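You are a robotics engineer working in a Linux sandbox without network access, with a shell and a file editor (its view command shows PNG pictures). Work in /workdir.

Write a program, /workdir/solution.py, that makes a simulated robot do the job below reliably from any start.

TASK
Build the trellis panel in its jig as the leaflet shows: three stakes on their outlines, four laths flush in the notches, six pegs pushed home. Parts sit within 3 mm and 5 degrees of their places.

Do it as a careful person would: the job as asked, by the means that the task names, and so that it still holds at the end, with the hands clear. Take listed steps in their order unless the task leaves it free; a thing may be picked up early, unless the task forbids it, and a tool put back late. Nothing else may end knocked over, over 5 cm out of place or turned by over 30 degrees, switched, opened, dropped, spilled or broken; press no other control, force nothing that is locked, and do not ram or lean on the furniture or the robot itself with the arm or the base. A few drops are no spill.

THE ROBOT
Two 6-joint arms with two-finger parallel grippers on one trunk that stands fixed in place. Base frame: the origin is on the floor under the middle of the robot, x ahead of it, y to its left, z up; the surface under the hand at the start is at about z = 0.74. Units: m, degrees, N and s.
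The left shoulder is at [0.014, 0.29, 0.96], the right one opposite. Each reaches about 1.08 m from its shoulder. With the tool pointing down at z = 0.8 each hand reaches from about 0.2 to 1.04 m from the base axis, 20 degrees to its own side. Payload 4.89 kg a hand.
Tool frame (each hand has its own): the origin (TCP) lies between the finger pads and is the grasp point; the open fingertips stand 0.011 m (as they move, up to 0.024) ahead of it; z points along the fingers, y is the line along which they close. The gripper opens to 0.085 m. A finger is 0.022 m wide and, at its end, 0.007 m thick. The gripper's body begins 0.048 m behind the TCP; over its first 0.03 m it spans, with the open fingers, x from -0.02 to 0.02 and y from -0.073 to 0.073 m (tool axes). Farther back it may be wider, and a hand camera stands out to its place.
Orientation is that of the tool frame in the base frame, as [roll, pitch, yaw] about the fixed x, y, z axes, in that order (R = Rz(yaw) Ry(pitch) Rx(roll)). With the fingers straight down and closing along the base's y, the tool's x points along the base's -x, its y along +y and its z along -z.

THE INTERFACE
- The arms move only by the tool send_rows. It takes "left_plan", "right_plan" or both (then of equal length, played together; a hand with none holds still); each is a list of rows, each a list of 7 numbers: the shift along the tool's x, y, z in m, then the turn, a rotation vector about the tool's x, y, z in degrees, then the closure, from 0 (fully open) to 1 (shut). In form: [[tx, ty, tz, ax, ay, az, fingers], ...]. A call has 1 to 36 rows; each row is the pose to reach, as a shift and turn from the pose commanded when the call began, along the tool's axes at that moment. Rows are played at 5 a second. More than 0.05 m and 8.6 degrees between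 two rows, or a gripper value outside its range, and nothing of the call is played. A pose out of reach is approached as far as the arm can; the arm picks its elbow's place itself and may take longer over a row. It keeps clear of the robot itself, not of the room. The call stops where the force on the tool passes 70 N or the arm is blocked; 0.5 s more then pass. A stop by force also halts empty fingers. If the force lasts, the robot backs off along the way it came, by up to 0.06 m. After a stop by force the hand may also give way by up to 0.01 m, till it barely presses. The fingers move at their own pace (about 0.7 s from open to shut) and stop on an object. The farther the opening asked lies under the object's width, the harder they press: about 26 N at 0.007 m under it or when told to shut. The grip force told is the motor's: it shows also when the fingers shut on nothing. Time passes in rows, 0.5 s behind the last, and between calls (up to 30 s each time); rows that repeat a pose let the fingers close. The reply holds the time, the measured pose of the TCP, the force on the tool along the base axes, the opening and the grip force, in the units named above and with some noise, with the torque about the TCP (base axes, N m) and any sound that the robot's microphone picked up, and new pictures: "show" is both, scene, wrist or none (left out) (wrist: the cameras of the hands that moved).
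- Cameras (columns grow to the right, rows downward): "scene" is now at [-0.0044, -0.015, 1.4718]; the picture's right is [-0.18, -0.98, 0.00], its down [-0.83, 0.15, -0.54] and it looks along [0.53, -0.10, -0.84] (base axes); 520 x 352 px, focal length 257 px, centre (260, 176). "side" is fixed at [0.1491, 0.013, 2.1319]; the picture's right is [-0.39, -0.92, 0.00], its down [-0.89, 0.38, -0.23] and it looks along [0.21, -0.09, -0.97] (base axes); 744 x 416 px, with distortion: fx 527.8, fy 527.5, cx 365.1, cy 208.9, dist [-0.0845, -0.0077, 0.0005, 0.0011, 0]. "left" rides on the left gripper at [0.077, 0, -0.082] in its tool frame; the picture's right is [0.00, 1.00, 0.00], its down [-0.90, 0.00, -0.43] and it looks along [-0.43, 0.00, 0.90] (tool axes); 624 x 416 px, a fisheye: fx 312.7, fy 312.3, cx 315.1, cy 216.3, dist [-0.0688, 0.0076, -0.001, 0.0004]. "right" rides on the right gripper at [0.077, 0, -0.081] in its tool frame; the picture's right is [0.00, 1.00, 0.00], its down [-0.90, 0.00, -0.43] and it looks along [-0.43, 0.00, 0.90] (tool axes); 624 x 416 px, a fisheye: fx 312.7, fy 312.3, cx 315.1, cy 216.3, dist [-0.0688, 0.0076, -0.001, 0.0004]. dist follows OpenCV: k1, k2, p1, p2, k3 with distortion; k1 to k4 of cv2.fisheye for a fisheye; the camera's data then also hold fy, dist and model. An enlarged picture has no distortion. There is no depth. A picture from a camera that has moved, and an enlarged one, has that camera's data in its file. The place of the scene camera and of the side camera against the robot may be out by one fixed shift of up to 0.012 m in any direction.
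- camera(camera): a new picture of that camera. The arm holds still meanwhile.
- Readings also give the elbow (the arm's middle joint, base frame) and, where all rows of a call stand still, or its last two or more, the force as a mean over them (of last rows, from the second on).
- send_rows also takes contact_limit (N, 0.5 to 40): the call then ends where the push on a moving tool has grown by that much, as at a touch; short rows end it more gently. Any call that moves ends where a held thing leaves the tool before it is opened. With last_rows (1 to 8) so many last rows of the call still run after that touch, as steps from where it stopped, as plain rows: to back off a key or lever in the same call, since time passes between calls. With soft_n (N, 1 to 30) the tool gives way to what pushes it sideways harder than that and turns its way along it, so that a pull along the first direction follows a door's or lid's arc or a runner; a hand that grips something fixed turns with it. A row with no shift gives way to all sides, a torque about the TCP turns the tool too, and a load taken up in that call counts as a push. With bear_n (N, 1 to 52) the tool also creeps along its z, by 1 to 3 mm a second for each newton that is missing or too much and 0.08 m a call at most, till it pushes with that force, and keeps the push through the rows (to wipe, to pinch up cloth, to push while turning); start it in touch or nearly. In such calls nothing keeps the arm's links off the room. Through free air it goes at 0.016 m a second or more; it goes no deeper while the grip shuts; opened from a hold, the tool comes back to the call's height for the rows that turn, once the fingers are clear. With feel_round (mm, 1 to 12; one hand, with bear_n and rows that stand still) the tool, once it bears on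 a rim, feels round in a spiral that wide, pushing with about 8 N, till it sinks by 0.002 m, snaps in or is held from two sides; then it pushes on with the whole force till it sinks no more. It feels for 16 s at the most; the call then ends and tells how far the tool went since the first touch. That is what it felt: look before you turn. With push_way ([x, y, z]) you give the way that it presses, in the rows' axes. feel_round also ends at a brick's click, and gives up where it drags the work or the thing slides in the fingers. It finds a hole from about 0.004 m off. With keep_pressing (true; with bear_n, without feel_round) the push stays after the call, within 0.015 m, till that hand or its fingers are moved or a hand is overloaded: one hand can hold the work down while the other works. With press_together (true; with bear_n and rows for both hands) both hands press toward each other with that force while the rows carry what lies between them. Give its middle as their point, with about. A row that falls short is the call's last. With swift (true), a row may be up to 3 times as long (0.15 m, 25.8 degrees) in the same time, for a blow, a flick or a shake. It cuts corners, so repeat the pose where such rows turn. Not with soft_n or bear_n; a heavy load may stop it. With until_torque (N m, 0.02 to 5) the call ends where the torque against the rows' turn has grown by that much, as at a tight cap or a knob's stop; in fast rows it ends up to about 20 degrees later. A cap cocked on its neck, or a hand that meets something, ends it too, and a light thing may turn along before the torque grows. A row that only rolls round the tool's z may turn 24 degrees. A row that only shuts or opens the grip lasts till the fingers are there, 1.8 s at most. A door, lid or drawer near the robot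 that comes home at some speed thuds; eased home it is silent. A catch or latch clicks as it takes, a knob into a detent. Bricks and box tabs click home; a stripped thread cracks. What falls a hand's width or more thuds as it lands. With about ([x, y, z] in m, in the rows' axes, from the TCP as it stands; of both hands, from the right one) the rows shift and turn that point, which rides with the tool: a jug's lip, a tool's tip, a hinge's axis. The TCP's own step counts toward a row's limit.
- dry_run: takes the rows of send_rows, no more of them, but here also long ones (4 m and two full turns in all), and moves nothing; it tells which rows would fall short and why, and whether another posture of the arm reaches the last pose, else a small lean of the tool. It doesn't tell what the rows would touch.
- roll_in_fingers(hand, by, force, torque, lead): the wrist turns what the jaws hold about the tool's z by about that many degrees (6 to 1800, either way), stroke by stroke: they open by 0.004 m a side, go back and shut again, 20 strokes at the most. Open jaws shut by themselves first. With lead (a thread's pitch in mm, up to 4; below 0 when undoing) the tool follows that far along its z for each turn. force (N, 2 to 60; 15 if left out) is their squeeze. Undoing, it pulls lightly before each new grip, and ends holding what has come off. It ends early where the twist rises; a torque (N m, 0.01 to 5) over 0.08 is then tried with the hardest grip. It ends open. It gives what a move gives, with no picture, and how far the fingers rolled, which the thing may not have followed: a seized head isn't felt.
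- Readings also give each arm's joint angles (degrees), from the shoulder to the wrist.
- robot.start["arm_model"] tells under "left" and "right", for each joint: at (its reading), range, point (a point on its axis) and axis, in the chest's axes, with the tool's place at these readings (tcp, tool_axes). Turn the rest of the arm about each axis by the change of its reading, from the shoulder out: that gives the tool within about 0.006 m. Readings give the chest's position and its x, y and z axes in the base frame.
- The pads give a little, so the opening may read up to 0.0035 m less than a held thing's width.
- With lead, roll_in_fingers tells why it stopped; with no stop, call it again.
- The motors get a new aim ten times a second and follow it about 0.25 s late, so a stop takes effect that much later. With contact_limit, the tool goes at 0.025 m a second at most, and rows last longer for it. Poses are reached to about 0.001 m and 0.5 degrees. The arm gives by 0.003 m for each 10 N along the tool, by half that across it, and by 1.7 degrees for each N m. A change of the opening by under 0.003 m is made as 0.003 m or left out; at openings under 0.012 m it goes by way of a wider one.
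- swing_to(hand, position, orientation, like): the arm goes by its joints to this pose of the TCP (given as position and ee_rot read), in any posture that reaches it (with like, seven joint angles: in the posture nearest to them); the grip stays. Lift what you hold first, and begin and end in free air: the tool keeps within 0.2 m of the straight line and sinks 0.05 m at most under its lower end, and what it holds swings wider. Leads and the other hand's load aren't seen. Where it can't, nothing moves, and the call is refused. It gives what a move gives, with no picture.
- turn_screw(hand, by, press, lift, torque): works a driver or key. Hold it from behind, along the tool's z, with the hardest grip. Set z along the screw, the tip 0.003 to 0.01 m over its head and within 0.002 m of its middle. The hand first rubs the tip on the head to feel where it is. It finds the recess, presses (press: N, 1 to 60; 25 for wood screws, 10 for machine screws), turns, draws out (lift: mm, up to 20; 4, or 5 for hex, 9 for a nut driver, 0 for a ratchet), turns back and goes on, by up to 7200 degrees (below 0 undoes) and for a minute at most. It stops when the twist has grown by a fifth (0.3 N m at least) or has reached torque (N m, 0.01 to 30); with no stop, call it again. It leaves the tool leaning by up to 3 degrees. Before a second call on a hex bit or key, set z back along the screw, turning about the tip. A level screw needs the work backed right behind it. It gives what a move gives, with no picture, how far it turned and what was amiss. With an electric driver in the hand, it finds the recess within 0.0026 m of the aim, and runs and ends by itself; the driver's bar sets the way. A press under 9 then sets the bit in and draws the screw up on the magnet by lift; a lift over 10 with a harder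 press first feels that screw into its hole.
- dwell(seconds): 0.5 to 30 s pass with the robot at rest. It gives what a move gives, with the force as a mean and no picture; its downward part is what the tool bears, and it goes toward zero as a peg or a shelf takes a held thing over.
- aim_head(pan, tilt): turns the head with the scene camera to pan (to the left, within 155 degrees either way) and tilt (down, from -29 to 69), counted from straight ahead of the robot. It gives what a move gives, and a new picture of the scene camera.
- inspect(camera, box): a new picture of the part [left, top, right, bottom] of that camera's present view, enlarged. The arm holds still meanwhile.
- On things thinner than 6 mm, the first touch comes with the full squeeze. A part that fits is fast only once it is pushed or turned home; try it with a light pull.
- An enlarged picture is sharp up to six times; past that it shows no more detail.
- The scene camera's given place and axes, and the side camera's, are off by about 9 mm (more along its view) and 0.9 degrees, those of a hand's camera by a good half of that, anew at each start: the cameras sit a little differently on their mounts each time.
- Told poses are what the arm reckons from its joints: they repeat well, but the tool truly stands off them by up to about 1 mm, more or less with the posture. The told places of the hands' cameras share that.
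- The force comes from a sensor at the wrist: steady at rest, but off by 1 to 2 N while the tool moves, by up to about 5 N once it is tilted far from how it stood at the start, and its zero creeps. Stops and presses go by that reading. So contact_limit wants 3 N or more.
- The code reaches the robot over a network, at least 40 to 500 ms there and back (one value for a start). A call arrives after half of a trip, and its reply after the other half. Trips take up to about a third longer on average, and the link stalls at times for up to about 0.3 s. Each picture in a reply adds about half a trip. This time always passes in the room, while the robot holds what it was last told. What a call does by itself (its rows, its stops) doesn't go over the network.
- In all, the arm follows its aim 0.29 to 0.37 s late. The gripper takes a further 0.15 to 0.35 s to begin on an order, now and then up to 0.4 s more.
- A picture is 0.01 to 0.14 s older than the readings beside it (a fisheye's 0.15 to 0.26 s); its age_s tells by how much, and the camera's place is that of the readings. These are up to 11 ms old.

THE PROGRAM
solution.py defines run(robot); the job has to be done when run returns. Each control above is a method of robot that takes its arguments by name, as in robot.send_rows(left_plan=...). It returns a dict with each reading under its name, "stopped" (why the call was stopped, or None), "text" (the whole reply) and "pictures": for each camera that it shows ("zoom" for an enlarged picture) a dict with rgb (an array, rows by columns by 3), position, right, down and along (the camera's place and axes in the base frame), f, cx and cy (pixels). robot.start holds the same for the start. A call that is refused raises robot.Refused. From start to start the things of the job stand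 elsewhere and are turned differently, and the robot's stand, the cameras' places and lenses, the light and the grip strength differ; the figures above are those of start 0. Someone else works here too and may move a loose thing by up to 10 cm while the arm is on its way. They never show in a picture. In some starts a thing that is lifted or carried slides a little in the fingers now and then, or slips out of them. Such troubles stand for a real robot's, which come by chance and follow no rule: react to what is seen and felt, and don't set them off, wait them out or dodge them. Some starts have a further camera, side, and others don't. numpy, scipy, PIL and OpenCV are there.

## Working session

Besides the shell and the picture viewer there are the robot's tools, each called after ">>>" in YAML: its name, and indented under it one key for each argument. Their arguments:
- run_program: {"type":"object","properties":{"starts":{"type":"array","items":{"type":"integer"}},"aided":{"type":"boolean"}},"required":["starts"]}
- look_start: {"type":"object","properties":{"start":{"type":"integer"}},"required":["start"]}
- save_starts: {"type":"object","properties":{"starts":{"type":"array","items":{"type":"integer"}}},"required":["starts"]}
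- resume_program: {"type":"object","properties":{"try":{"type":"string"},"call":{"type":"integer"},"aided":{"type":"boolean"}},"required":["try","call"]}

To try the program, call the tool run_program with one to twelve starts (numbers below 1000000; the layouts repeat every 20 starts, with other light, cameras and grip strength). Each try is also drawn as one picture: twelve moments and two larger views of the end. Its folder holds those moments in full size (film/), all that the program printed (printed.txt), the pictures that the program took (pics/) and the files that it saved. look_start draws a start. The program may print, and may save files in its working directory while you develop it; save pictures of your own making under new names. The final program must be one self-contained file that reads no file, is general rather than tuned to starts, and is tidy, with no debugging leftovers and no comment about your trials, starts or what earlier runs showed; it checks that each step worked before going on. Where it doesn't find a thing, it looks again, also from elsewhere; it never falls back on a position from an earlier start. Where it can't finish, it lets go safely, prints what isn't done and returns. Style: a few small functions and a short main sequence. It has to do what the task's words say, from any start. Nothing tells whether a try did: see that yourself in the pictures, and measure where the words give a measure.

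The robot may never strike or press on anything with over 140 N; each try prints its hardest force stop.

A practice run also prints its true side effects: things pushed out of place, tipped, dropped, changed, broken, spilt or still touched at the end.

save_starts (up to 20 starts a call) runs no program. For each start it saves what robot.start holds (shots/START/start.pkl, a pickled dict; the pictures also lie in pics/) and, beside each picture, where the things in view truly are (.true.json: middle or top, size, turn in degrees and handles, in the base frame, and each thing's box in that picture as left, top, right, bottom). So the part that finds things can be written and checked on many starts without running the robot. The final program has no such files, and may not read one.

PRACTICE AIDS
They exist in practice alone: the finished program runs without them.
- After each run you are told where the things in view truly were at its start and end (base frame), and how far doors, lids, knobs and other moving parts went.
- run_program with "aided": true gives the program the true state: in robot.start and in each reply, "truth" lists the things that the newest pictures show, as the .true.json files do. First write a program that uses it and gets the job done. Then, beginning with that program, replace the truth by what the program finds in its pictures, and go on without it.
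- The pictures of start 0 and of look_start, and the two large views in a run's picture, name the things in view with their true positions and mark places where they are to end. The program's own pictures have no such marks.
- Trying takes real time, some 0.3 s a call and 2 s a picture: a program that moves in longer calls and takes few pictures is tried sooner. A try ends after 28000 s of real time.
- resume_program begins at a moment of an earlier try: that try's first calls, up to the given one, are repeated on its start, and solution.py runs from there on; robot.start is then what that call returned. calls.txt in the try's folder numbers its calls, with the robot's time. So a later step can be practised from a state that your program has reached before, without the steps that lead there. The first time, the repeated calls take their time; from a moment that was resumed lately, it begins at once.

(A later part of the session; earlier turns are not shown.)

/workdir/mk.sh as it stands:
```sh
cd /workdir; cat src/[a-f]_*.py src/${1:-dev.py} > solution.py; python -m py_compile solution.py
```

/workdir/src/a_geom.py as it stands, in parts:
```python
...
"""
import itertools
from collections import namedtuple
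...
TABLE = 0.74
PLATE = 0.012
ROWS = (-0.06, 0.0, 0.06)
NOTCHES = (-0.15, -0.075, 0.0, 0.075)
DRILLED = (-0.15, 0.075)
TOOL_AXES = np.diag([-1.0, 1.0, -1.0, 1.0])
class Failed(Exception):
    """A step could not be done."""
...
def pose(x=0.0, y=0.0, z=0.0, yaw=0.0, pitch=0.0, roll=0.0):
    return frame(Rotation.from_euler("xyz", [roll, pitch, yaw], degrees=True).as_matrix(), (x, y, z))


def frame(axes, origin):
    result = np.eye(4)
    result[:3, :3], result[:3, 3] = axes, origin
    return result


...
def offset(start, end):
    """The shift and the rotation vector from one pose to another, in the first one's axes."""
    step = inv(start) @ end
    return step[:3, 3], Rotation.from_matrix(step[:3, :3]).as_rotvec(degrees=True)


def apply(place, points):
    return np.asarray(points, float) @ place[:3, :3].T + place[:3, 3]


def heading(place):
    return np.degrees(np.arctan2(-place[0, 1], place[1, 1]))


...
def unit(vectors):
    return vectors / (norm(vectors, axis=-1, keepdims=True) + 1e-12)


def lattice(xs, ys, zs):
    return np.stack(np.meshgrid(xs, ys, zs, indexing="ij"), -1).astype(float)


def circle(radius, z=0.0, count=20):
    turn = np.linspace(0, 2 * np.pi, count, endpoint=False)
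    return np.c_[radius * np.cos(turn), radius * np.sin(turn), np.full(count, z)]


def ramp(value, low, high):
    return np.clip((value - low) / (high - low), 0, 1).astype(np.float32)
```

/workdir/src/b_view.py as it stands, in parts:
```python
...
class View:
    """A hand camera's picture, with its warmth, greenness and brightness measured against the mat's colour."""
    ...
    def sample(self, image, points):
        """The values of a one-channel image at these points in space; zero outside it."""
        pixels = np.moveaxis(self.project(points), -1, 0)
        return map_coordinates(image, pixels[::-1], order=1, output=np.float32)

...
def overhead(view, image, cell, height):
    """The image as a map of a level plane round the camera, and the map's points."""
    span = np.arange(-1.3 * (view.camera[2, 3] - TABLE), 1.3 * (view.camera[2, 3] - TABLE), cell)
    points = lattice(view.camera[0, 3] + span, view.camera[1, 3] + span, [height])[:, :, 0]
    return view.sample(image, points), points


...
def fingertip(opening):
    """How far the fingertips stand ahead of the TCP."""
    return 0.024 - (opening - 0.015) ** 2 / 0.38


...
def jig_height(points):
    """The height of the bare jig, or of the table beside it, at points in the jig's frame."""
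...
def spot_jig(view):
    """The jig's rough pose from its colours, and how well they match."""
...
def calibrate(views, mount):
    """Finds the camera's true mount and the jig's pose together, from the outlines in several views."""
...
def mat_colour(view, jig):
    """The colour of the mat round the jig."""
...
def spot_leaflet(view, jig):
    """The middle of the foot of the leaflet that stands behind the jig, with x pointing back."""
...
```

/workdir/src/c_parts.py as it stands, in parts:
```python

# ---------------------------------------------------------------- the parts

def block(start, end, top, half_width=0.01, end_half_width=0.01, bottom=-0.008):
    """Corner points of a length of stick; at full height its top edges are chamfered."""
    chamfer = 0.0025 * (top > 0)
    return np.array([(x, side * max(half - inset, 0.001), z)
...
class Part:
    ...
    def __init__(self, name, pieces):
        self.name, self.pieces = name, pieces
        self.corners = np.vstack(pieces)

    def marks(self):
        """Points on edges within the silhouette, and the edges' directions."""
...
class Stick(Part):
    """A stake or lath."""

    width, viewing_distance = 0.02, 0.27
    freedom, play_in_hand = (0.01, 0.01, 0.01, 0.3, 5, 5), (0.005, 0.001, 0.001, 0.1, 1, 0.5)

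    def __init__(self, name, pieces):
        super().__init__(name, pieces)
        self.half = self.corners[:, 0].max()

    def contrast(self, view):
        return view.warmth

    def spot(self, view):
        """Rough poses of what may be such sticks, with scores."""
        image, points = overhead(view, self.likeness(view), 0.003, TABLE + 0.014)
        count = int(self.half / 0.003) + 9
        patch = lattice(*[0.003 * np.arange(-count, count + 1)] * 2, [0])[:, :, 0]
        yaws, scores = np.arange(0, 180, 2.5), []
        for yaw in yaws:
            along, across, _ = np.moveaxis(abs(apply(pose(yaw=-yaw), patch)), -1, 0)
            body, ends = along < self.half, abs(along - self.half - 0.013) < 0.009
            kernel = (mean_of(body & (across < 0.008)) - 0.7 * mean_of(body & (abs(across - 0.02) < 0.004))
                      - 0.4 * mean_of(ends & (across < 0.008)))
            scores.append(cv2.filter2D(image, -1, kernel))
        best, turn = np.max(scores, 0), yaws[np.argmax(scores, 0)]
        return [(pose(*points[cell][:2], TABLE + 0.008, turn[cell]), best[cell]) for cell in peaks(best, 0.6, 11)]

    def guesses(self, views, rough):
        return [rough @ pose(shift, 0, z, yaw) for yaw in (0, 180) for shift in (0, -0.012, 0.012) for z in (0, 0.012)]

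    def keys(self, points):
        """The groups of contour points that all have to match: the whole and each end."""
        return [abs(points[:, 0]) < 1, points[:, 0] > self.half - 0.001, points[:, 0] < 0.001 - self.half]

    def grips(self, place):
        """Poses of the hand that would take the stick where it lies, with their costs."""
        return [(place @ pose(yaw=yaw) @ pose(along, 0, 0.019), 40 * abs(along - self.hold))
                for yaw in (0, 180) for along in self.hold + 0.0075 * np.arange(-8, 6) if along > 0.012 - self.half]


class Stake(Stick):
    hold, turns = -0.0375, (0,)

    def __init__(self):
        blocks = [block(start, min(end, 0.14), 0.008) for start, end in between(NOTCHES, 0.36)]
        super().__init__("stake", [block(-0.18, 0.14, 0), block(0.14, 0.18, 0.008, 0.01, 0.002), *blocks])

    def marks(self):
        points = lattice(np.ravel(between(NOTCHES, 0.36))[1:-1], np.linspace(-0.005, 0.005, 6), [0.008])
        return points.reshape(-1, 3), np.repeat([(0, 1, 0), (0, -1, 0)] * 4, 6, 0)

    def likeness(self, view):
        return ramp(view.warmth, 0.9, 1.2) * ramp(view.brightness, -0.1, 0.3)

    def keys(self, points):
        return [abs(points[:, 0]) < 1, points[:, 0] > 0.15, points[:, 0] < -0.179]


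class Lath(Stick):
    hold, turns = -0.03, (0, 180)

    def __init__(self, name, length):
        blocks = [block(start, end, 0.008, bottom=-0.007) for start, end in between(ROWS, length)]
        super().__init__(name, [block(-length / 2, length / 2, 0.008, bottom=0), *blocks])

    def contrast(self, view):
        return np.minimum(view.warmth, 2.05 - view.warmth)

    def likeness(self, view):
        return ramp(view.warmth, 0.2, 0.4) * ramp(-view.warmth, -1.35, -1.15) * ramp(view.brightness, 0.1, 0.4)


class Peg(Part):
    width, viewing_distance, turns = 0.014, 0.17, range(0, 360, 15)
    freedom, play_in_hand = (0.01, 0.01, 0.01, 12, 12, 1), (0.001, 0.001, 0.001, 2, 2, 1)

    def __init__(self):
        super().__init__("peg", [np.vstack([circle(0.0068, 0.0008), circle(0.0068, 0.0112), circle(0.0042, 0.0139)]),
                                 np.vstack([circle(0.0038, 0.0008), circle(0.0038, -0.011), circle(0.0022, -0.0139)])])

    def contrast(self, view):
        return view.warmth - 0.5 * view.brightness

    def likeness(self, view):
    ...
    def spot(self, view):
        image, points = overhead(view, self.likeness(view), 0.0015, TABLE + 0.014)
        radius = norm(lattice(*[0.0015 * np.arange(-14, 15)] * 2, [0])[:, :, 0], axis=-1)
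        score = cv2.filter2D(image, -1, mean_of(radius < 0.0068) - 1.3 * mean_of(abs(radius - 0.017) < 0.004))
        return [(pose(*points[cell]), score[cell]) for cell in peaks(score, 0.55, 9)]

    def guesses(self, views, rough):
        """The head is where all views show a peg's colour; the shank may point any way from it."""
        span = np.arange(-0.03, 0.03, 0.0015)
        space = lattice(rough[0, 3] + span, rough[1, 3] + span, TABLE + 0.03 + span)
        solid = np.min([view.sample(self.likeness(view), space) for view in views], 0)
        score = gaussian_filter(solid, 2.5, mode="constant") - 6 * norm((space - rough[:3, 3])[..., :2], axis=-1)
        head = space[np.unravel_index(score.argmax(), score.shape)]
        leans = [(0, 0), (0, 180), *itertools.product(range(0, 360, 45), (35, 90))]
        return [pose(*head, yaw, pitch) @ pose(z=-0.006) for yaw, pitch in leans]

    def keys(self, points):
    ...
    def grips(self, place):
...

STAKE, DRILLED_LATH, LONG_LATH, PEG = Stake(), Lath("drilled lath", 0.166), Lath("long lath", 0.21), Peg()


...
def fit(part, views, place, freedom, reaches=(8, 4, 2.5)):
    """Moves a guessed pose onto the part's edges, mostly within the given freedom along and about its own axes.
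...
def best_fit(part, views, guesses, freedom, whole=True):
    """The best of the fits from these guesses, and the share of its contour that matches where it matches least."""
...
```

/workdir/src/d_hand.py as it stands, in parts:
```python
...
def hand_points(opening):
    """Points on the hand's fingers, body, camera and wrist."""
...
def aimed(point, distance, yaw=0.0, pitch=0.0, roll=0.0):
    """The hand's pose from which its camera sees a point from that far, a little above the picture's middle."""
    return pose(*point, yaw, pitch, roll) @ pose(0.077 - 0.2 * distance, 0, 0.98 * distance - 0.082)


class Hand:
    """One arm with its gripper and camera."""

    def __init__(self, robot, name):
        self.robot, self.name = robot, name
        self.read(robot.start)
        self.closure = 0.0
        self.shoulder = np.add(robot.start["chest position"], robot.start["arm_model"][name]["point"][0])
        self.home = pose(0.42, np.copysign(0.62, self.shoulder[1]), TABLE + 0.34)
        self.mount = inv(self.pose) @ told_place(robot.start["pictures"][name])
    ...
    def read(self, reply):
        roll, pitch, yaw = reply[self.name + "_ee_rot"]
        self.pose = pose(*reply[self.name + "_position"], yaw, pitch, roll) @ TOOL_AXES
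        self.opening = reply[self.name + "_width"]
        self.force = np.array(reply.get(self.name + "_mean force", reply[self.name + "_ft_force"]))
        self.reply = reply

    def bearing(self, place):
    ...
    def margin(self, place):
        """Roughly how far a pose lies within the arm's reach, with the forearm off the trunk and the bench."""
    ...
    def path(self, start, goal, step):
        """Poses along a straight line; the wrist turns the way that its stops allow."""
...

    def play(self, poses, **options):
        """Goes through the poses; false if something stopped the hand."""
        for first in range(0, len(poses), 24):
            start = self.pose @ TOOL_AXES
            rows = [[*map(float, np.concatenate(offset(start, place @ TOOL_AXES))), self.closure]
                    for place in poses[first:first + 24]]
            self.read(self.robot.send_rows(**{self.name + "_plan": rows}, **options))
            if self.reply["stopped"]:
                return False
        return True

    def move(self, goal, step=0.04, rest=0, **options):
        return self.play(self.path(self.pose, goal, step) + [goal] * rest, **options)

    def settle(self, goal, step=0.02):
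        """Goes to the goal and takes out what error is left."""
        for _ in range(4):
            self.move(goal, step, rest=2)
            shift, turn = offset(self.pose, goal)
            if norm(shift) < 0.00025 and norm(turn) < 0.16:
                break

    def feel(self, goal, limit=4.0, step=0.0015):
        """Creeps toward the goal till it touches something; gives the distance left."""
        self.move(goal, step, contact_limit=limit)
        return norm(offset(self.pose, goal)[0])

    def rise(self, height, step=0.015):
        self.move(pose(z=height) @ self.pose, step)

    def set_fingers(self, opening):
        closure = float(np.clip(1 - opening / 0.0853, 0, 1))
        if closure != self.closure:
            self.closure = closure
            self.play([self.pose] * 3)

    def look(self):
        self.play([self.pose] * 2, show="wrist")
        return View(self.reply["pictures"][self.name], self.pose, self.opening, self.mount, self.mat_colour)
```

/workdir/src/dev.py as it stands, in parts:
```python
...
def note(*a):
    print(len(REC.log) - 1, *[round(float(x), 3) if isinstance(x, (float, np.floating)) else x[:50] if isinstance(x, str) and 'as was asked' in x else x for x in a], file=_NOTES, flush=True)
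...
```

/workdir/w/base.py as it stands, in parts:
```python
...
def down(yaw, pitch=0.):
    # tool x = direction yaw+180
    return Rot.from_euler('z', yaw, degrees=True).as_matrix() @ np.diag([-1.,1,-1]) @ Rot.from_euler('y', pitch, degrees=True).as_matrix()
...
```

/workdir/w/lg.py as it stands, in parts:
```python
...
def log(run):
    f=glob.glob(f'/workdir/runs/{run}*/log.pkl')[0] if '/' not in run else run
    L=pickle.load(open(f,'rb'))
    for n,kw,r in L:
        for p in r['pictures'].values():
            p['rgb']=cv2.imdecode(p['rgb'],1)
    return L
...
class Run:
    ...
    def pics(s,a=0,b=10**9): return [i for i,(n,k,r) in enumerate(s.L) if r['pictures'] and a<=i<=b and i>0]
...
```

```bash
cd /workdir; cp -r src src_v1; rm src/exp1.py; python - <<'E'
import re
p='src/d_hand.py'; s=open(p).read()
a=s.index('    def play(self'); 
s=s[:a]+'''    def play(self, poses, **options):
        """Goes through the poses. Only a move that feels for contact may be stopped."""
        for first in range(0, len(poses), 24):
            batch = (self.path(self.pose, poses[first], 0.045) + poses[first + 1:first + 24])[:36]
            rows = [[*map(float, np.concatenate(offset(self.aim @ TOOL_AXES, place @ TOOL_AXES))), self.closure]
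                    for place in batch]
            try:
                self.read(self.robot.send_rows(**{self.name + "_plan": rows}, **options))
            except self.robot.Refused as refusal:
                raise Failed(f"the {self.name} arm refused a move: {refusal}") from refusal
            if "contact_limit" in options:
                if self.reply["stopped"]:
                    return
                self.aim = batch[-1]
            elif self.reply["stopped"]:
                raise Failed(self.reply["stopped"].split(";")[0])

    def move(self, goal, step=0.04, rest=0, **options):
        self.play(self.path(self.pose, goal, step) + [goal] * rest, **options)

    def settle(self, goal):
        """Goes to the goal and takes out what error is left."""
        for _ in range(4):
            self.move(goal, 0.02, rest=2)
            shift, turn = map(norm, offset(self.pose, goal))
            if shift < 0.00025 and turn < 0.16:
                break
        if shift > 0.003 or turn > 2:
            raise Failed(f"the {self.name} hand doesn't get to its place")

    def feel(self, goal, limit=4.0, beyond=0.0, step=0.0015):
        """Creeps down to the goal, or beyond it, till it touches something; gives its height over the goal."""
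        self.move(pose(z=-beyond) @ goal, step, contact_limit=limit)
        return self.pose[2, 3] - goal[2, 3]

    def rise(self, height, step=0.01):
        self.move(pose(z=height) @ self.pose, step)

    def set_fingers(self, opening):
        closure = float(np.clip(1 - opening / WIDE, 0, 1))
        if closure != self.closure:
            self.closure = closure
            self.play([self.aim] * 3)

    def holds(self, part):
        return self.reply[self.name + "_grasp_force"] > 6 and -0.0045 < self.opening - part.width < 0.002

    def check_grip(self, part):
        if not self.holds(part):
            raise Failed(f"the {self.name} hand doesn't hold the {part.name}")

    def look(self):
        self.play([self.aim] * 2, show="wrist")
        return View(self.reply["pictures"][self.name], self.pose, self.opening, self.mount, self.mat_colour)
'''
s=s.replace('''        self.pose = pose(*reply[self.name + "_position"], yaw, pitch, roll) @ TOOL_AXES
        self.opening = reply[self.name + "_width"]
        self.force = np.array(reply.get(self.name + "_mean force", reply[self.name + "_ft_force"]))
        self.reply = reply
''','''        self.pose = self.aim = pose(*reply[self.name + "_position"], yaw, pitch, roll) @ TOOL_AXES
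        self.opening, self.reply = reply[self.name + "_width"], reply
''').replace('"""One arm with its gripper and camera."""','"""One arm with its gripper and camera. Its pose is the measured one, its aim the commanded one."""')
open(p,'w').write(s)

p='src/a_geom.py'; s=open(p).read()
s=s.replace('PLATE = 0.012\n','PLATE = 0.012\nWIDE = 0.0853\n')
open(p,'w').write(s)

p='src/c_parts.py'; s=open(p).read()
s=s.replace('''        self.corners = np.vstack(pieces)
''','''        self.corners = np.vstack(pieces)
        self.extent = self.corners.max(0)
''')
s=s.replace('''    freedom, play_in_hand = (0.01, 0.01, 0.01, 0.3, 5, 5), (0.005, 0.001, 0.001, 0.1, 1, 0.5)

    def __init__(self, name, pieces):
        super().__init__(name, pieces)
        self.half = self.corners[:, 0].max()
''','''    play_in_hand = (0.005, 0.001, 0.001, 0.1, 1, 0.5)

    @property
    def half(self):
        return self.extent[0]
''')
s=s.replace('''    def spot(self, view):
        """Rough poses of what may be such sticks, with scores."""
        image, points = overhead(view, self.likeness(view), 0.003, TABLE + 0.014)
''','''    def spot(self, view, weight):
        """Rough poses of what may be such sticks, with scores."""
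        image, points = overhead(view, self.likeness(view), 0.003, TABLE + 0.014)
        image *= weight(points)
''')
s=s.replace('''    def guesses(self, views, rough):
        return [rough @ pose(shift, 0, z, yaw) for yaw in (0, 180) for shift in (0, -0.012, 0.012) for z in (0, 0.012)]
''','''    def guesses(self, views, rough):
        """Sets of poses to start a fit from, each with its freedom: flat on the bench, or resting on something."""
        shifts = list(itertools.product((0, -0.012, 0.012), (0, 180)))
        yield [rough @ pose(x, 0, 0, yaw) for x, yaw in shifts], ON_BENCH
        raised = itertools.product(shifts, (0, -0.006, 0.006), (0.008, 0.018, 0.028))
        yield [rough @ pose(x, y, z, yaw) for (x, yaw), y, z in raised], (0.01, 0.01, 0.01, 2, 5, 5)
''')
s=s.replace('hold, turns = -0.0375, (0,)','hold, turns, press_points = -0.0375, (0,), (-0.1125, 0.1125)')
s=s.replace('hold, turns = -0.03, (0, 180)','hold, turns, press_points = -0.03, (0, 180), (-0.06, 0.06)')
s=s.replace('''    width, viewing_distance, turns = 0.014, 0.17, range(0, 360, 15)
    freedom, play_in_hand = (0.01, 0.01, 0.01, 12, 12, 1), (0.001, 0.001, 0.001, 2, 2, 1)
''','''    width, viewing_distance, turns, press_points = 0.014, 0.17, range(0, 360, 15), (0,)
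    play_in_hand = (0.001, 0.001, 0.001, 3, 3, 1)
''')
s=s.replace('''    def spot(self, view):
        image, points = overhead(view, self.likeness(view), 0.0015, TABLE + 0.014)
''','''    def spot(self, view, weight):
        image, points = overhead(view, self.likeness(view), 0.0015, TABLE + 0.014)
        image *= weight(points)
''')
s=s.replace('''        """The head is where all views show a peg's colour; the shank may point any way from it."""''','''        """The head is where all views show a peg's colour. The peg stands on the bench, or points any way."""''')
s=s.replace('''        leans = [(0, 0), (0, 180), *itertools.product(range(0, 360, 45), (35, 90))]
        return [pose(*head, yaw, pitch) @ pose(z=-0.006) for yaw, pitch in leans]
''','''        yield [pose(*head[:2], TABLE + 0.014)], ON_BENCH
        leans = [(0, 0), (0, 180), *itertools.product(range(0, 360, 45), (35, 90))]
        yield [pose(*head, yaw, pitch) @ pose(z=-0.006) for yaw, pitch in leans], (0.01, 0.01, 0.01, 12, 12, 1)
''')
s=s.replace('''STAKE, DRILLED_LATH, LONG_LATH, PEG = Stake(), Lath("drilled lath", 0.166), Lath("long lath", 0.21), Peg()
''','''class Hole(Part):
    """The mouth of a hole in a drilled lath, in the frame of the peg that belongs there."""

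    def __init__(self):
        super().__init__("hole", [circle(0.0042, 0.001)])

    def contrast(self, view):
        return -view.brightness


STAKE, DRILLED_LATH, LONG_LATH = Stake(), Lath("drilled lath", 0.166), Lath("long lath", 0.21)
PEG, HOLE = Peg(), Hole()
''')
s=s.replace('''# ---------------------------------------------------------------- the parts
''','''# ---------------------------------------------------------------- the parts

ON_BENCH = (0.01, 0.01, 0.0002, 0.1, 0.1, 5)

''')
s+='''

def recognise(part, views, rough):
    """The pose of the part near a rough one and how well it matches; the plainer set of guesses is preferred."""
    best = None, 0
    for guesses, freedom in part.guesses(views, rough):
        place, match = best_fit(part, views, guesses, freedom)
        if match > best[1] + 0.1:
            best = place, match
        if best[1] > 0.75:
            break
    return best
'''
open(p,'w').write(s)
E
cat > src/e_cell.py <<'E'


# ---------------------------------------------------------------- the workplace

SIGHTS = ((0, 0.27, 0, 15, 0), (0, 0.2, 0, -22, 0), (0.08, 0.17, -30, 0, 15), (0.04, 0.19, -80, -20, 0),
          (0, 0.2, -90, 10, 0), (-0.08, 0.17, 30, 0, -15), (-0.04, 0.19, 80, -20, 0), (0, 0.2, 90, 25, 0))
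NO_LOAD = np.empty((0, 3))
Find = namedtuple("Find", "part place views")


class Cell:
    """The two hands, what stands in their way, and the parts that are built in so far."""

    def __init__(self, robot):
        self.hands = [Hand(robot, "left"), Hand(robot, "right")]
        self.active, self.leaflet, self.last_seen = None, pose(x=2), np.array([0.4, 0, TABLE])
        self.built, self.failed_grips, self.vain_searches = [], [], 0
        self.overview = self.as_built = None

    @property
    def jig(self):
        return self.hands[0].jig

    def nearest_hand(self, point):
        return self.hands[int(point[1] < 0)]

    def allows(self, hand, place, points):
        """Whether the hand reaches the pose with these points of it clear of the leaflet."""
        back, aside, up = apply(inv(self.leaflet) @ place, points).T
        inside = (abs(aside) < 0.23) & (up < 0.28) & (abs(back - 0.0965) < 0.104 - 0.364 * up)
        return hand.margin(place) > 0 and not inside.any()

    def near(self, hand, *places):
        """The first of these poses that is allowed, or else the nearest allowed one at the same height."""
        points = hand_points(WIDE)
        ways = unit((apply(places[0], (0, 0, 0.242)) - hand.shoulder) * (1, 1, 0)), np.array([1, 0, 0])
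        shifts = sorted(np.arange(-0.5, 0.3, 0.01), key=abs)
        options = (pose(*shift * way) @ place for shift in shifts for place in places for way in ways)
        return next((option for option in options if self.allows(hand, option, points)), hand.home)

    def travel(self, hand, goal, load=NO_LOAD):
        """Takes the hand up, across and down to the goal, with the other hand out of its way."""
        if self.active not in (None, hand):
            self.park()
        self.active = hand
        points = np.vstack([hand_points(hand.opening), load])

        def lifted(place, x=None):
            rise = max(TABLE + 0.055 - apply(place, points)[:, 2].min(), 0)
            return pose(0 if x is None else x - place[0, 3], 0, rise) @ place

        start, end = lifted(hand.pose), lifted(goal)
        stops = [[start, end]] + [[start, lifted(start, x), lifted(end, x), end] for x in (0.56, 0.48, 0.42)]
        routes = [[lifted(place) for leg in zip(via, via[1:]) for place in hand.path(*leg, 0.04)] for via in stops]
        if start[2, 3] > hand.pose[2, 3] + 0.002:
            hand.move(start, 0.02)
        hand.play(min(routes, key=lambda route: sum(not self.allows(hand, place, points) for place in route)))
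        if end[2, 3] > goal[2, 3] + 0.001:
            hand.move(goal, 0.02)

    def park(self):
        if self.active:
            self.travel(self.active, self.active.home)
        self.active = None

    def look_from(self, hand, *places):
        self.travel(hand, self.near(hand, *places))
        hand.set_fingers(WIDE)
        return hand.look()

    def look_down(self, point, distance=0.38, yaw=0):
        return self.look_from(self.nearest_hand(point), aimed(point, distance, yaw, 10))

    def get_bearings(self):
        """Finds the jig and the leaflet, and calibrates both hands' cameras on the jig."""
        for hand in self.hands:
            hand.move(self.near(hand, pose(*hand.pose[:2, 3], TABLE + 0.36)))
            self.travel(hand, hand.home)
        for hand in self.hands:
            if not any(self.find_jig(hand, y) for y in (0, -0.2, 0.2)):
                raise Failed(f"the {hand.name} hand's camera can't make out the jig")

    def find_jig(self, hand, y):
        view = self.look_from(hand, aimed((0.62, y, TABLE), 0.48, 0, 10))
        jig, match = spot_jig(view)
        if match < 0.6:
            return False
        hand.mat_colour, centre = mat_colour(view, jig), jig[:3, 3]
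        self.leaflet = spot_leaflet(self.look_from(hand, aimed(centre + (0.1, 0.04, 0), 0.46, 0, 10)), jig)
        views = [self.look_from(hand, aimed(centre + (-0.02, aside, 0), *sight)) for aside, *sight in SIGHTS]
        mount, jig, quality = calibrate(views, hand.mount)
        note("calibrated", hand.name, jig[:3, 3] * 1000, heading(jig), quality, self.leaflet[:3, 3], heading(self.leaflet))
        if quality > 0.62:
            hand.mount, hand.jig = mount, jig
        return quality > 0.62

    def on_jig(self, points):
        return np.all(abs(apply(inv(self.jig), points)[..., :2]) < (0.2, 0.08), -1)

    def off_jig(self, points):
        return ~self.on_jig(points)

    def loose(self, points):
        """Where the overview may show a loose part: off the jig, or where it has changed since the last part went in."""
        change = [np.log((self.overview.sample(self.overview.rgb[..., channel], points) + 15)
                         / (self.as_built.sample(self.as_built.rgb[..., channel], points) + 15)) for channel in range(3)]
        return np.maximum(self.off_jig(points), ramp(np.abs(change).max(0), 0.1, 0.2))

    def survey(self):
        self.overview = self.look_down(self.jig[:3, 3])
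        self.as_built = self.as_built or self.overview

    def record(self, part, seat):
        self.built.append((part, seat))
        self.as_built, self.failed_grips, self.vain_searches = None, [], 0

    def is_built(self, part, place):
        return any(kind is part and same_spot(part, self.jig @ seat, place) for kind, seat in self.built)

    def sightings(self, part):
        """Rough poses of loose parts with their scores, from the jig outward; after a vain search, from other sides."""
        spots = part.spot(self.overview, self.loose)
        yield from sorted(spots, key=lambda spot: norm(spot[0][:2, 3] - self.jig[:2, 3]) - self.on_jig(spot[0][:3, 3]))
        yaw, distance = ((0, 0.38), (50, 0.3), (-50, 0.3))[self.vain_searches % 3]
        lookouts = self.jig[:3, 3] + lattice((-0.18, 0.06), (-0.36, 0, 0.36), [-PLATE]).reshape(-1, 3)
        for point in sorted(lookouts, key=lambda point: norm(point - self.last_seen)):
            spots = part.spot(self.look_down(point, distance, yaw), (lambda points: 1) if yaw else self.off_jig)
            yield from sorted(spots, key=lambda spot: -spot[1])

    def finds(self, part):
        """The loose parts of a kind, examined one by one. Doubtful sightings are examined if nothing else is found."""
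        seen, doubtful = [], []

        def examined(roughs):
            for rough in roughs:
                if not any(same_spot(part, other, rough) for other in seen) and not self.is_built(part, rough):
                    find = self.examine(part, rough)
                    seen.append(find.place if find else rough)
                    yield from [find] if find else []

        found = False
        for rough, score in self.sightings(part):
            if score > 0.84 or (self.on_jig(rough[:3, 3]) and not self.vain_searches):
                for find in examined([rough]):
                    found = True
                    yield find
            else:
                doubtful.append((rough, score))
        if not found:
            yield from examined(rough for rough, _ in sorted(doubtful, key=lambda spot: -spot[1])[:16])

    def examine(self, part, rough):
        """Looks at a spot from three sides; gives the loose part that is there, if any."""
        point = rough[:3, 3]
        views = [self.look_from(self.nearest_hand(point), *(aimed(point, part.viewing_distance, yaw, pitch)
                                                            for pitch in (-22, 0, 20))) for yaw in (70, 0, -70)]
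        place, match = recognise(part, views, rough)
        note("examined", part.name, rough[:3, 3] * 1000, *(() if place is None else (place[:3, 3] * 1000, heading(place), place[2, :3])), match)
        return Find(part, place, views) if match > 0.5 and not self.is_built(part, place) else None

    def intruder(self, part, seat):
        """A peg that lies on the jig, or stands where the part is to go."""
        def in_the_way(place, margin):
            gap = abs(offset(self.jig @ seat, place)[0]) - part.extent
            return self.on_jig(place[:3, 3]) or np.all(gap[:2] < margin)

        finds = (self.examine(PEG, rough) for rough, _ in PEG.spot(self.overview, self.loose) if in_the_way(rough, 0.025))
        return next((find for find in finds if find and in_the_way(find.place, 0.016)), None)

    def floor(self, views, points):
        """How high things may stand under these points: the jig and the panel are known, bare mat is seen."""
        ground = points * (1, 1, 0) + (0, 0, TABLE)
        bare = np.any([view.sample(view.mat, ground) > 0.5 for view in views], 0)
        local = apply(inv(self.jig), ground)
        height = TABLE + PLATE + jig_height(local)
        height[(height < TABLE + 0.001) & ~bare] = TABLE + 0.028
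        for part, seat in self.built:
            under = np.all(abs(apply(inv(seat), local)[..., :2]) < part.extent[:2], -1)
            height[under] = np.maximum(height[under], TABLE + PLATE + seat[2, 3] + part.extent[2])
        return height


def same_spot(part, place, other):
    shift = pose(yaw=-heading(place))[:2, :2] @ (other - place)[:2, 3]
    return np.all(abs(shift) < part.extent[:2] + 0.003)
E
cat > src/f_plan.py <<'E'


# ---------------------------------------------------------------- planning a move

Plan = namedtuple("Plan", "cost find hand grip opening target")
NO_PLAN = Plan(np.inf, *[None] * 5)
CLEAN, BEARABLE = 6, 30


def blocked(cell, views, place, points):
    """How many of the hand's points would stand inside something."""
    points = apply(place, points)
    return np.sum(points[:, 2] < cell.floor(views, points))


def strain(hand, place):
    return 0.004 * abs(heading(place)) + 15 * max(0.07 - hand.margin(place), 0) + 1 - place[2, 2]


def pick_options(cell, find):
    """The ways to take a part, the cheapest first. Grips like one that has failed cost more."""
    options = []
    for spare, tightness in ((0.012, 0), (0.005, 1)):
        points = hand_points(find.part.width + spare)
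        for grip, cost in find.part.grips(find.place):
            cost += tightness + 2 * blocked(cell, find.views, grip, points)
            for failed in cell.failed_grips:
                if same_spot(find.part, find.place, failed):
                    alike = norm(offset(failed, grip)[0]) < 0.012 and abs(failed[:3, 1] @ grip[:3, 1]) > 0.9
                    cost += 20 if alike else 8
            options += [Plan(cost + strain(hand, grip), find, hand, grip, find.part.width + spare, None)
                        for hand in cell.hands if cell.allows(hand, grip, points)]
    return sorted(options, key=lambda option: option.cost)


def plan_move(cell, find, targets, target_views=()):
    """The cheapest way to take a part to one of the poses that targets gives for a hand."""
    points, best = hand_points(find.part.width + 0.008), NO_PLAN
    short = pose(z=0.008 if find.part is PEG and not target_views else 0)
    for option in pick_options(cell, find):
        for target in targets(option.hand) if option.cost < best.cost else ():
            goal = target @ inv(find.place) @ option.grip
            cost = option.cost + strain(option.hand, goal)
            if cost < best.cost and goal[2, 2] > 0.7 and cell.allows(option.hand, goal, points):
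                if not blocked(cell, target_views, short @ goal, points):
                    best = option._replace(cost=cost, target=target)
    return best


def plan_seating(cell, find, seat):
    return plan_move(cell, find, lambda hand: [hand.jig @ seat @ pose(yaw=yaw) for yaw in find.part.turns])


def plan_aside(cell, find, seat=None):
    """The cheapest way to put a part on bare mat in front of the jig, so that it can go to its seat from there."""
    part, front = find.part, np.array([cell.jig[0, 3] - 0.17, 0, TABLE])
    views = [cell.look_down(front, 0.33)]
    attitude = np.eye(4) if find.place[2, 2] > 0.7 else frame(find.place[:3, :3], 0)
    attitude[2, 3] = 0.0005 - apply(attitude, part.corners)[:, 2].min()
    room = lattice(*[np.arange(-half, half, 0.008) for half in part.extent + 0.024]).reshape(-1, 3)

    def suits(target):
        free = cell.floor(views, apply(target, room)).max() < TABLE + 0.001
        return free and (seat is None or plan_seating(cell, Find(part, target, views), seat).cost < CLEAN)

    for back, aside in itertools.product((0, -0.05), (0, -0.07, 0.07, -0.14, 0.14)):
        targets = list(filter(suits, (pose(*front + (back, aside, 0), yaw) @ attitude for yaw in range(0, 360, 30))))
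        plan = plan_move(cell, find, lambda hand: targets, views)
        if plan is not NO_PLAN:
            return plan
    return NO_PLAN


def choose(cell, part, seat):
    """The loose part to go on with: one that has fallen on the jig or can go straight in, else the freest."""
    finds = []
    for find in cell.finds(part):
        if cell.on_jig(find.place[:3, 3]) or plan_seating(cell, find, seat).cost < CLEAN:
            return find
        finds.append(find)
    if not finds:
        cell.vain_searches += 1
        raise Failed(f"no loose {part.name} was found")
    return min(finds, key=lambda find: (pick_options(cell, find) + [NO_PLAN])[0].cost)
E
rm src/f_job.py; cat > src/g_job.py <<'E'


# ---------------------------------------------------------------- handling a part

AIM_SHIFTS = ((0, 0), (0, 0), (0.0012, 0), (-0.0012, 0), (0, 0.0012), (0, -0.0012))


def pick(cell, plan):
    """Takes the part after a last look; gives its pose in the hand."""
    hand, (part, place, views) = plan.hand, plan.find
    cell.travel(hand, pose(z=0.05) @ plan.grip)
    hand.set_fingers(plan.opening)
    view = hand.look()
    match = fit(part, [view], place, (0.002, 0.002, 0.002, 2, 2, 2), (6, 3, 2))[2].mean()
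    note("hover", match)
    if match < 0.5:
        raise Failed(f"the {part.name} is no longer where it was")
    refined = fit(part, [view, *views], place, (0.002, 0.002, 0.0005, 0.1, 0.1, 1), (4, 2))[0]
    grip = refined @ inv(place) @ plan.grip
    hand.settle(pose(z=0.02) @ grip)
    if hand.feel(grip, step=0.003) < 0.004:
        held = inv(hand.pose) @ refined
        hand.set_fingers(0)
        note("grip", (grip[2, 3] - hand.pose[2, 3]) * 1000, hand.opening, hand.reply[hand.name + "_grasp_force"])
        if hand.holds(part):
            hand.rise(0.02, 0.007)
            return held
    cell.failed_grips.append(grip)
    raise Failed(f"the {hand.name} hand didn't get hold of the {part.name}")


def bring(cell, plan, held, height):
    plan.hand.check_grip(plan.find.part)
    cell.travel(plan.hand, pose(z=height) @ plan.target @ inv(held), apply(held, plan.find.part.corners))


def put_down(cell, plan, held):
    bring(cell, plan, held, 0.02)
    plan.hand.feel(plan.target @ inv(held), 3, 0.001)
    plan.hand.check_grip(plan.find.part)


def line_up(hand, part, held, target):
    """Sees how the part lies in the fingers and where a peg's hole is; gives both poses."""
    view = hand.look()
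    hand.check_grip(part)
    place, match = best_fit(part, [view], [hand.pose @ held], part.play_in_hand, whole=False)
    note("in hand", offset(hand.pose @ held, place)[0] * 1000, offset(hand.pose @ held, place)[1], match)
    if match < 0.5:
        raise Failed(f"the {part.name} has shifted in the fingers")
    if part is PEG:
        hole, _, hits = fit(HOLE, [view], target, (0.003, 0.003, 0.0001, 0.1, 0.1, 0.1), (6, 3, 2))
        note("hole", (hole - target)[:3, 3] * 1000, hits.mean())
        target = hole if hits.mean() > 0.6 else target
    return inv(hand.pose) @ place, target


def insert(cell, plan, held):
    """Lowers the held part into its seat. A stick that catches is rubbed round; a part that misses is aimed anew."""
    hand, part = plan.hand, plan.find.part
    for shift in AIM_SHIFTS:
        bring(cell, plan, held, 0.035)
        held, target = line_up(hand, part, held, plan.target)
        goal = pose(*shift) @ target @ inv(held)
        hand.settle(pose(z=part.extent[2] + 0.004) @ goal)
        height = hand.feel(goal, 6, 0.001)
        note("lowered", offset(goal, hand.pose)[0] * 1000)
        if part is not PEG and height > 0.002:
            hand.play([pose(*step) @ hand.pose for step in circle(0.001, count=8)] * 2 + [hand.pose] * 3, bear_n=12)
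            height = hand.pose[2, 3] - goal[2, 3]
            note("rubbed", offset(goal, hand.pose)[0] * 1000)
        hand.check_grip(part)
        if height < part.extent[2] - 0.004:
            return
        hand.rise(0.015)
    raise Failed(f"the {part.name} doesn't go into its place")


def carry(cell, plan, finish):
    """Takes a part, finishes with it as given and lets go. If that fails, the part is put back where it lay."""
    hand, part, held = plan.hand, plan.find.part, None
    try:
        held = pick(cell, plan)
        finish(cell, plan, held)
    except Failed:
        if held is not None and hand.holds(part):
            put_down(cell, plan._replace(target=plan.find.place), held)
        raise
    finally:
        cell.last_seen = plan.find.place[:3, 3]
        hand.set_fingers(max(part.width + 0.008, hand.opening))
        hand.rise(0.04)


def poise(cell, spot):
    """Brings shut fingertips over the point that spot gives for a hand; gives the hand and its pose at a touch."""
    for yaw, hand in itertools.product((0, 90, -90), sorted(cell.hands, key=lambda hand: hand is not cell.active)):
        goal = pose(*spot(hand), yaw) @ pose(z=fingertip(0))
        if cell.allows(hand, goal, hand_points(0)):
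            cell.travel(hand, pose(z=0.03) @ goal)
            hand.set_fingers(0)
            hand.settle(pose(z=0.015) @ goal)
            return hand, goal
    raise Failed("neither hand reaches the part")


def press_home(cell, part, seat):
    """Presses on the part's top, and checks by the fingertips' height that the part is there and fully down."""
    for along in part.press_points:
        hand, goal = poise(cell, lambda hand: apply(hand.jig @ seat, (along, 0, part.extent[2])))
        for push in (20, 40):
            height = hand.feel(goal, push, 0.004 + 0.0003 * push)
            note("pressed", push, height * 1000, hand.reply[hand.name + "_ft_force"][2])
            if height < 0.0015:
                break
        hand.rise(0.025)
        if not -0.004 < height < 0.002:
            raise Failed(f"the {part.name}'s top is {1000 * height:+.0f} mm from its place")


def drag(cell, find):
    """Draws a part that can't be gripped where it lies toward free space, under the shut fingertips."""
    body = apply(find.place, find.part.corners)
    way = min(circle(0.025, count=12), key=lambda way: cell.floor(find.views, np.vstack([body + way, body + 1.5 * way])).sum())
    note("drag", way * 1000)
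    hand, goal = poise(cell, lambda hand: (*apply(find.place, (find.part.hold, 0, 0))[:2], body[:, 2].max()))
    hand.feel(goal, 4, 0.004)
    hand.move(pose(*way) @ hand.pose, 0.003, bear_n=6)
    hand.rise(0.025)
    cell.failed_grips.clear()


# ---------------------------------------------------------------- the job

STEPS = [*((STAKE, pose(0, v, 0.008)) for v in ROWS),
         *((DRILLED_LATH, pose(u, 0, 0.008, 90)) for u in DRILLED),
         *((LONG_LATH, pose(u, 0, 0.008, 90)) for u in NOTCHES if u not in DRILLED),
         *((PEG, pose(u, v, 0.015)) for u in DRILLED for v in ROWS)]


def work_toward(cell, part, seat):
    """Seats a part, or else makes the one move that has to come first. Gives whether the part is home."""
    cell.survey()
    intruder = part is not PEG and cell.intruder(part, seat)
    find = intruder or choose(cell, part, seat)
    direct = NO_PLAN if intruder else plan_seating(cell, find, seat)
    aside = NO_PLAN if direct.cost < CLEAN else plan_aside(cell, find, None if intruder else seat)
    note("plans", *[(round(p.cost, 1), p.hand.name, round(heading(p.grip)), round(p.grip[2, 2], 2), p.opening) for p in (direct, aside) if p.hand], direct is NO_PLAN)
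    if direct.cost < min(aside.cost + CLEAN, BEARABLE):
        carry(cell, direct, insert)
        press_home(cell, part, seat)
        return True
    if aside.cost < BEARABLE:
        carry(cell, aside, put_down)
        cell.last_seen = aside.target[:3, 3]
    else:
        drag(cell, find)
    return False


def build_in(cell, part, seat):
    for _ in range(12):
        try:
            if work_toward(cell, part, seat):
                return cell.record(part, seat)
        except Failed as trouble:
            print(f"{part.name}: {trouble}")
            note("FAILED", trouble)
            if cell.vain_searches > 2:
                break
    raise Failed(f"a {part.name} could not be built in")


def run(robot):
    cell = Cell(robot)
    try:
        cell.get_bearings()
        for part, seat in STEPS:
            build_in(cell, part, seat)
        print("The panel is built.")
    except Failed as trouble:
        print(f"Stopped, as {trouble}. Not in place:", ", ".join(part.name for part, _ in STEPS[len(cell.built):]))
    with contextlib.suppress(Failed):
        cell.park()
E
sed -i 's/^import itertools/import contextlib\nimport itertools/' src/a_geom.py
sed -i 's/\[a-f\]/[a-g]/' mk.sh; sed -i 's/\[a-e\]/[a-g]/' w/core.py; echo 'def note(*a): pass' >> w/core.py
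sed -i 's/    width, viewing_distance, turns, press_points = 0.014, 0.17, range(0, 360, 15), (0,)/    width, viewing_distance = 0.014, 0.17\n    hold, turns, press_points = 0, range(0, 360, 15), (0,)/' src/c_parts.py
sh mk.sh; cd w; cat > t1.py <<'E'
from lg import *
import time,re
# re-rate all earlier examinations offline
for s in (0,1,8):
    R=Run(f'009_start{s}')
    for l in open(R.dir+'/notes.txt'):
        if 'examined' not in l: continue
        i=int(l.split()[0]); 
        if i>640: continue
        part={'stake':STAKE,'drilled':DRILLED_LATH,'long':LONG_LATH,'peg':PEG}[l.split()[2]]
        v=[float(x) for x in re.findall(r'-?\d+\.?\d*',l)]
        V=[R.view(j) for j in R.pics(0,i)[-3:]]
        t=time.time(); p,m=recognise(part,V,pose(v[1]/1e3+.002,v[2]/1e3-.002,0.748,v[4]+1))
        print(s,i,part.name[:7],v[1:4],v[-1],'->',None if p is None else (p[:3,3]*1000).round(1),round(m,2),round(time.time()-t,1))
E
python t1.py
```

```text
0 55 stake [420.42, -128.47, 747.86] 0.642 -> [ 420.4 -128.4  747.9] 0.65 9.3
0 94 stake [320.93, -293.18, 738.79] 0.133 -> [ 319.  -295.3  747.8] 0.88 9.3
0 100 stake [377.64, -176.43, 748.15] 0.679 -> [ 377.7 -176.4  748. ] 0.67 9.2
0 139 stake [320.17, -293.79, 741.83] 0.267 -> [ 318.9 -295.2  747.9] 0.77 1.4
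0 145 stake [607.58, -138.7, 760.6] 0.826 -> [ 607.7 -138.7  760.6] 0.81 8.7
0 185 drilled [395.49, 177.86, 747.62] 0.78 -> [395.3 177.9 747.8] 0.77 0.8
0 221 drilled [654.6, 68.46, 746.86] 0.967 -> [654.5  68.5 747.6] 0.97 0.8
0 260 long la [619.3, 217.81, 747.22] 0.797 -> [619.2 217.9 747.7] 0.8 0.9
0 302 long la [408.7, 95.27, 747.47] 0.912 -> [408.6  95.3 747.7] 0.89 0.9
0 343 peg [552.39, -228.43, 766.35] 0.165 -> [ 545.  -234.2  763.3] 0.16 1.8
0 355 peg [400.3, -390.0, 754.37] 0.895 -> [ 400.3 -389.9  754.2] 0.87 0.1
0 402 peg [539.14, -519.26, 754.76] 0.8 -> [ 539.3 -519.2  754.4] 0.8 0.1
0 449 peg [612.66, -384.28, 754.11] 0.842 -> [ 612.7 -384.2  754.1] 0.85 0.1
0 496 peg [627.06, -475.12, 754.48] 0.905 -> [ 627.1 -475.1  754.4] 0.9 0.1
0 544 peg [532.79, -369.0, 754.15] 0.738 -> [ 532.9 -369.   754.1] 0.67 1.6
0 591 peg [474.73, -86.59, 765.85] 0.296 -> [484.4 -89.3 764.9] 0.16 1.8
0 597 peg [372.19, -442.06, 754.42] 1.0 -> [ 372.2 -442.   754.3] 1.0 0.1
1 55 stake [476.28, -23.99, 748.33] 0.741 -> [476.4 -24.1 748. ] 0.75 8.8
1 95 stake [571.76, -2.17, 747.77] 0.641 -> [571.   -2.2 747.9] 0.82 8.8
1 138 stake [519.78, 55.09, 747.31] 0.814 -> [519.5  55.2 747.9] 0.78 1.3
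1 176 drilled [645.73, 261.44, 748.23] 0.991 -> [645.7 261.4 748.1] 0.99 0.8
1 215 drilled [638.41, 445.2, 747.93] 0.927 -> [638.4 445.1 748. ] 0.92 0.8
1 254 long la [662.74, 207.39, 748.13] 0.967 -> [662.7 207.4 748.1] 0.98 0.8
1 293 long la [632.44, 321.88, 748.03] 0.971 -> [632.3 321.9 748. ] 0.97 0.9
1 333 peg [761.68, -56.54, 765.15] 0.25 -> [754.2 -57.9 764.6] 0.3 1.7
1 343 peg [765.88, -55.32, 767.22] 0.197 -> [745.7 -62.3 761.3] 0.16 1.7
1 350 peg [771.02, 56.9, 765.57] 0.385 -> [770.7  50.9 761.6] 0.32 1.7
1 359 peg [517.34, -196.56, 754.06] 0.972 -> [ 517.3 -196.5  754. ] 0.96 0.1
1 407 peg [454.07, -258.06, 754.25] 0.986 -> [ 454.  -258.1  754.2] 0.99 0.1
1 456 peg [874.15, -259.53, 754.65] 0.976 -> [ 874.2 -259.6  754.4] 0.98 0.1
1 501 peg [570.56, -280.78, 754.2] 0.833 -> [ 570.5 -280.7  754.1] 0.88 0.1
1 549 peg [523.89, -345.99, 754.24] 1.0 -> [ 523.9 -346.   754.1] 1.0 0.1
1 571 peg [634.3, 51.15, 765.04] 0.338 -> [622.9  57.  760.6] 0.28 1.7
1 578 peg [523.64, -345.75, 754.23] 0.987 -> [ 523.6 -345.7  754.2] 0.99 0.1
1 627 peg [623.61, 56.59, 760.84] 0.278 -> [622.8  59.5 763.5] 0.35 1.7
8 55 stake [462.94, -3.62, 747.98] 0.74 -> [462.9  -3.6 748. ] 0.73 8.4
8 95 stake [411.28, -35.87, 747.42] 0.818 -> [411.1 -35.8 747.9] 0.82 1.1
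8 136 stake [509.28, -76.33, 748.3] 0.691 -> [509.7 -76.4 747.8] 0.84 8.5
8 159 stake [587.72, -39.8, 760.42] 0.738 -> [587.7 -39.8 760.6] 0.77 8.7
8 201 drilled [513.63, 271.19, 748.24] 0.123 -> [513.6 271.2 748.3] 0.15 5.9
8 207 drilled [757.1, 345.55, 748.21] 0.937 -> [757.1 345.5 748.1] 0.92 0.8
8 246 drilled [608.64, 442.89, 748.43] 0.97 -> [608.7 442.9 748.2] 0.97 0.7
8 285 long la [606.96, 194.27, 748.04] 0.967 -> [607.  194.3 748. ] 0.98 0.9
8 326 long la [491.49, 274.49, 748.5] 0.985 -> [491.5 274.5 748.3] 0.99 0.8
8 366 peg [713.18, -99.34, 768.81] 0.115 -> [ 711.3 -100.5  767.5] 0.14 1.6
8 372 peg [711.35, -55.8, 765.23] 0.205 -> [722.1 -56.8 754. ] 0.14 1.7
8 382 peg [711.34, -175.02, 765.15] 0.256 -> [ 714.1 -181.5  766.5] 0.19 1.6
8 388 peg [572.28, -90.68, 763.6] 0.266 -> [573.5 -94.  759. ] 0.3 1.7
8 396 peg [454.89, -278.31, 754.09] 0.875 -> [ 454.9 -278.3  754.1] 0.85 0.1
8 444 peg [673.95, -444.48, 754.21] 0.868 -> [ 674.  -444.5  754.2] 0.87 0.1
8 493 peg [725.74, 34.55, 743.17] 0.19 -> [713.   36.1 743.2] 0.34 1.7
8 500 peg [820.17, -255.17, 753.99] 0.955 -> [ 820.2 -255.2  754. ] 1.0 0.1
8 549 peg [722.44, 34.12, 740.73] 0.215 -> [724.7  32.4 736. ] 0.31 1.7
8 556 peg [749.14, -237.27, 754.14] 0.868 -> [ 749.2 -237.3  754.1] 0.9 0.1
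8 603 peg [723.03, -293.67, 754.29] 0.81 -> [ 723.1 -293.7  754.2] 0.8 0.1
```

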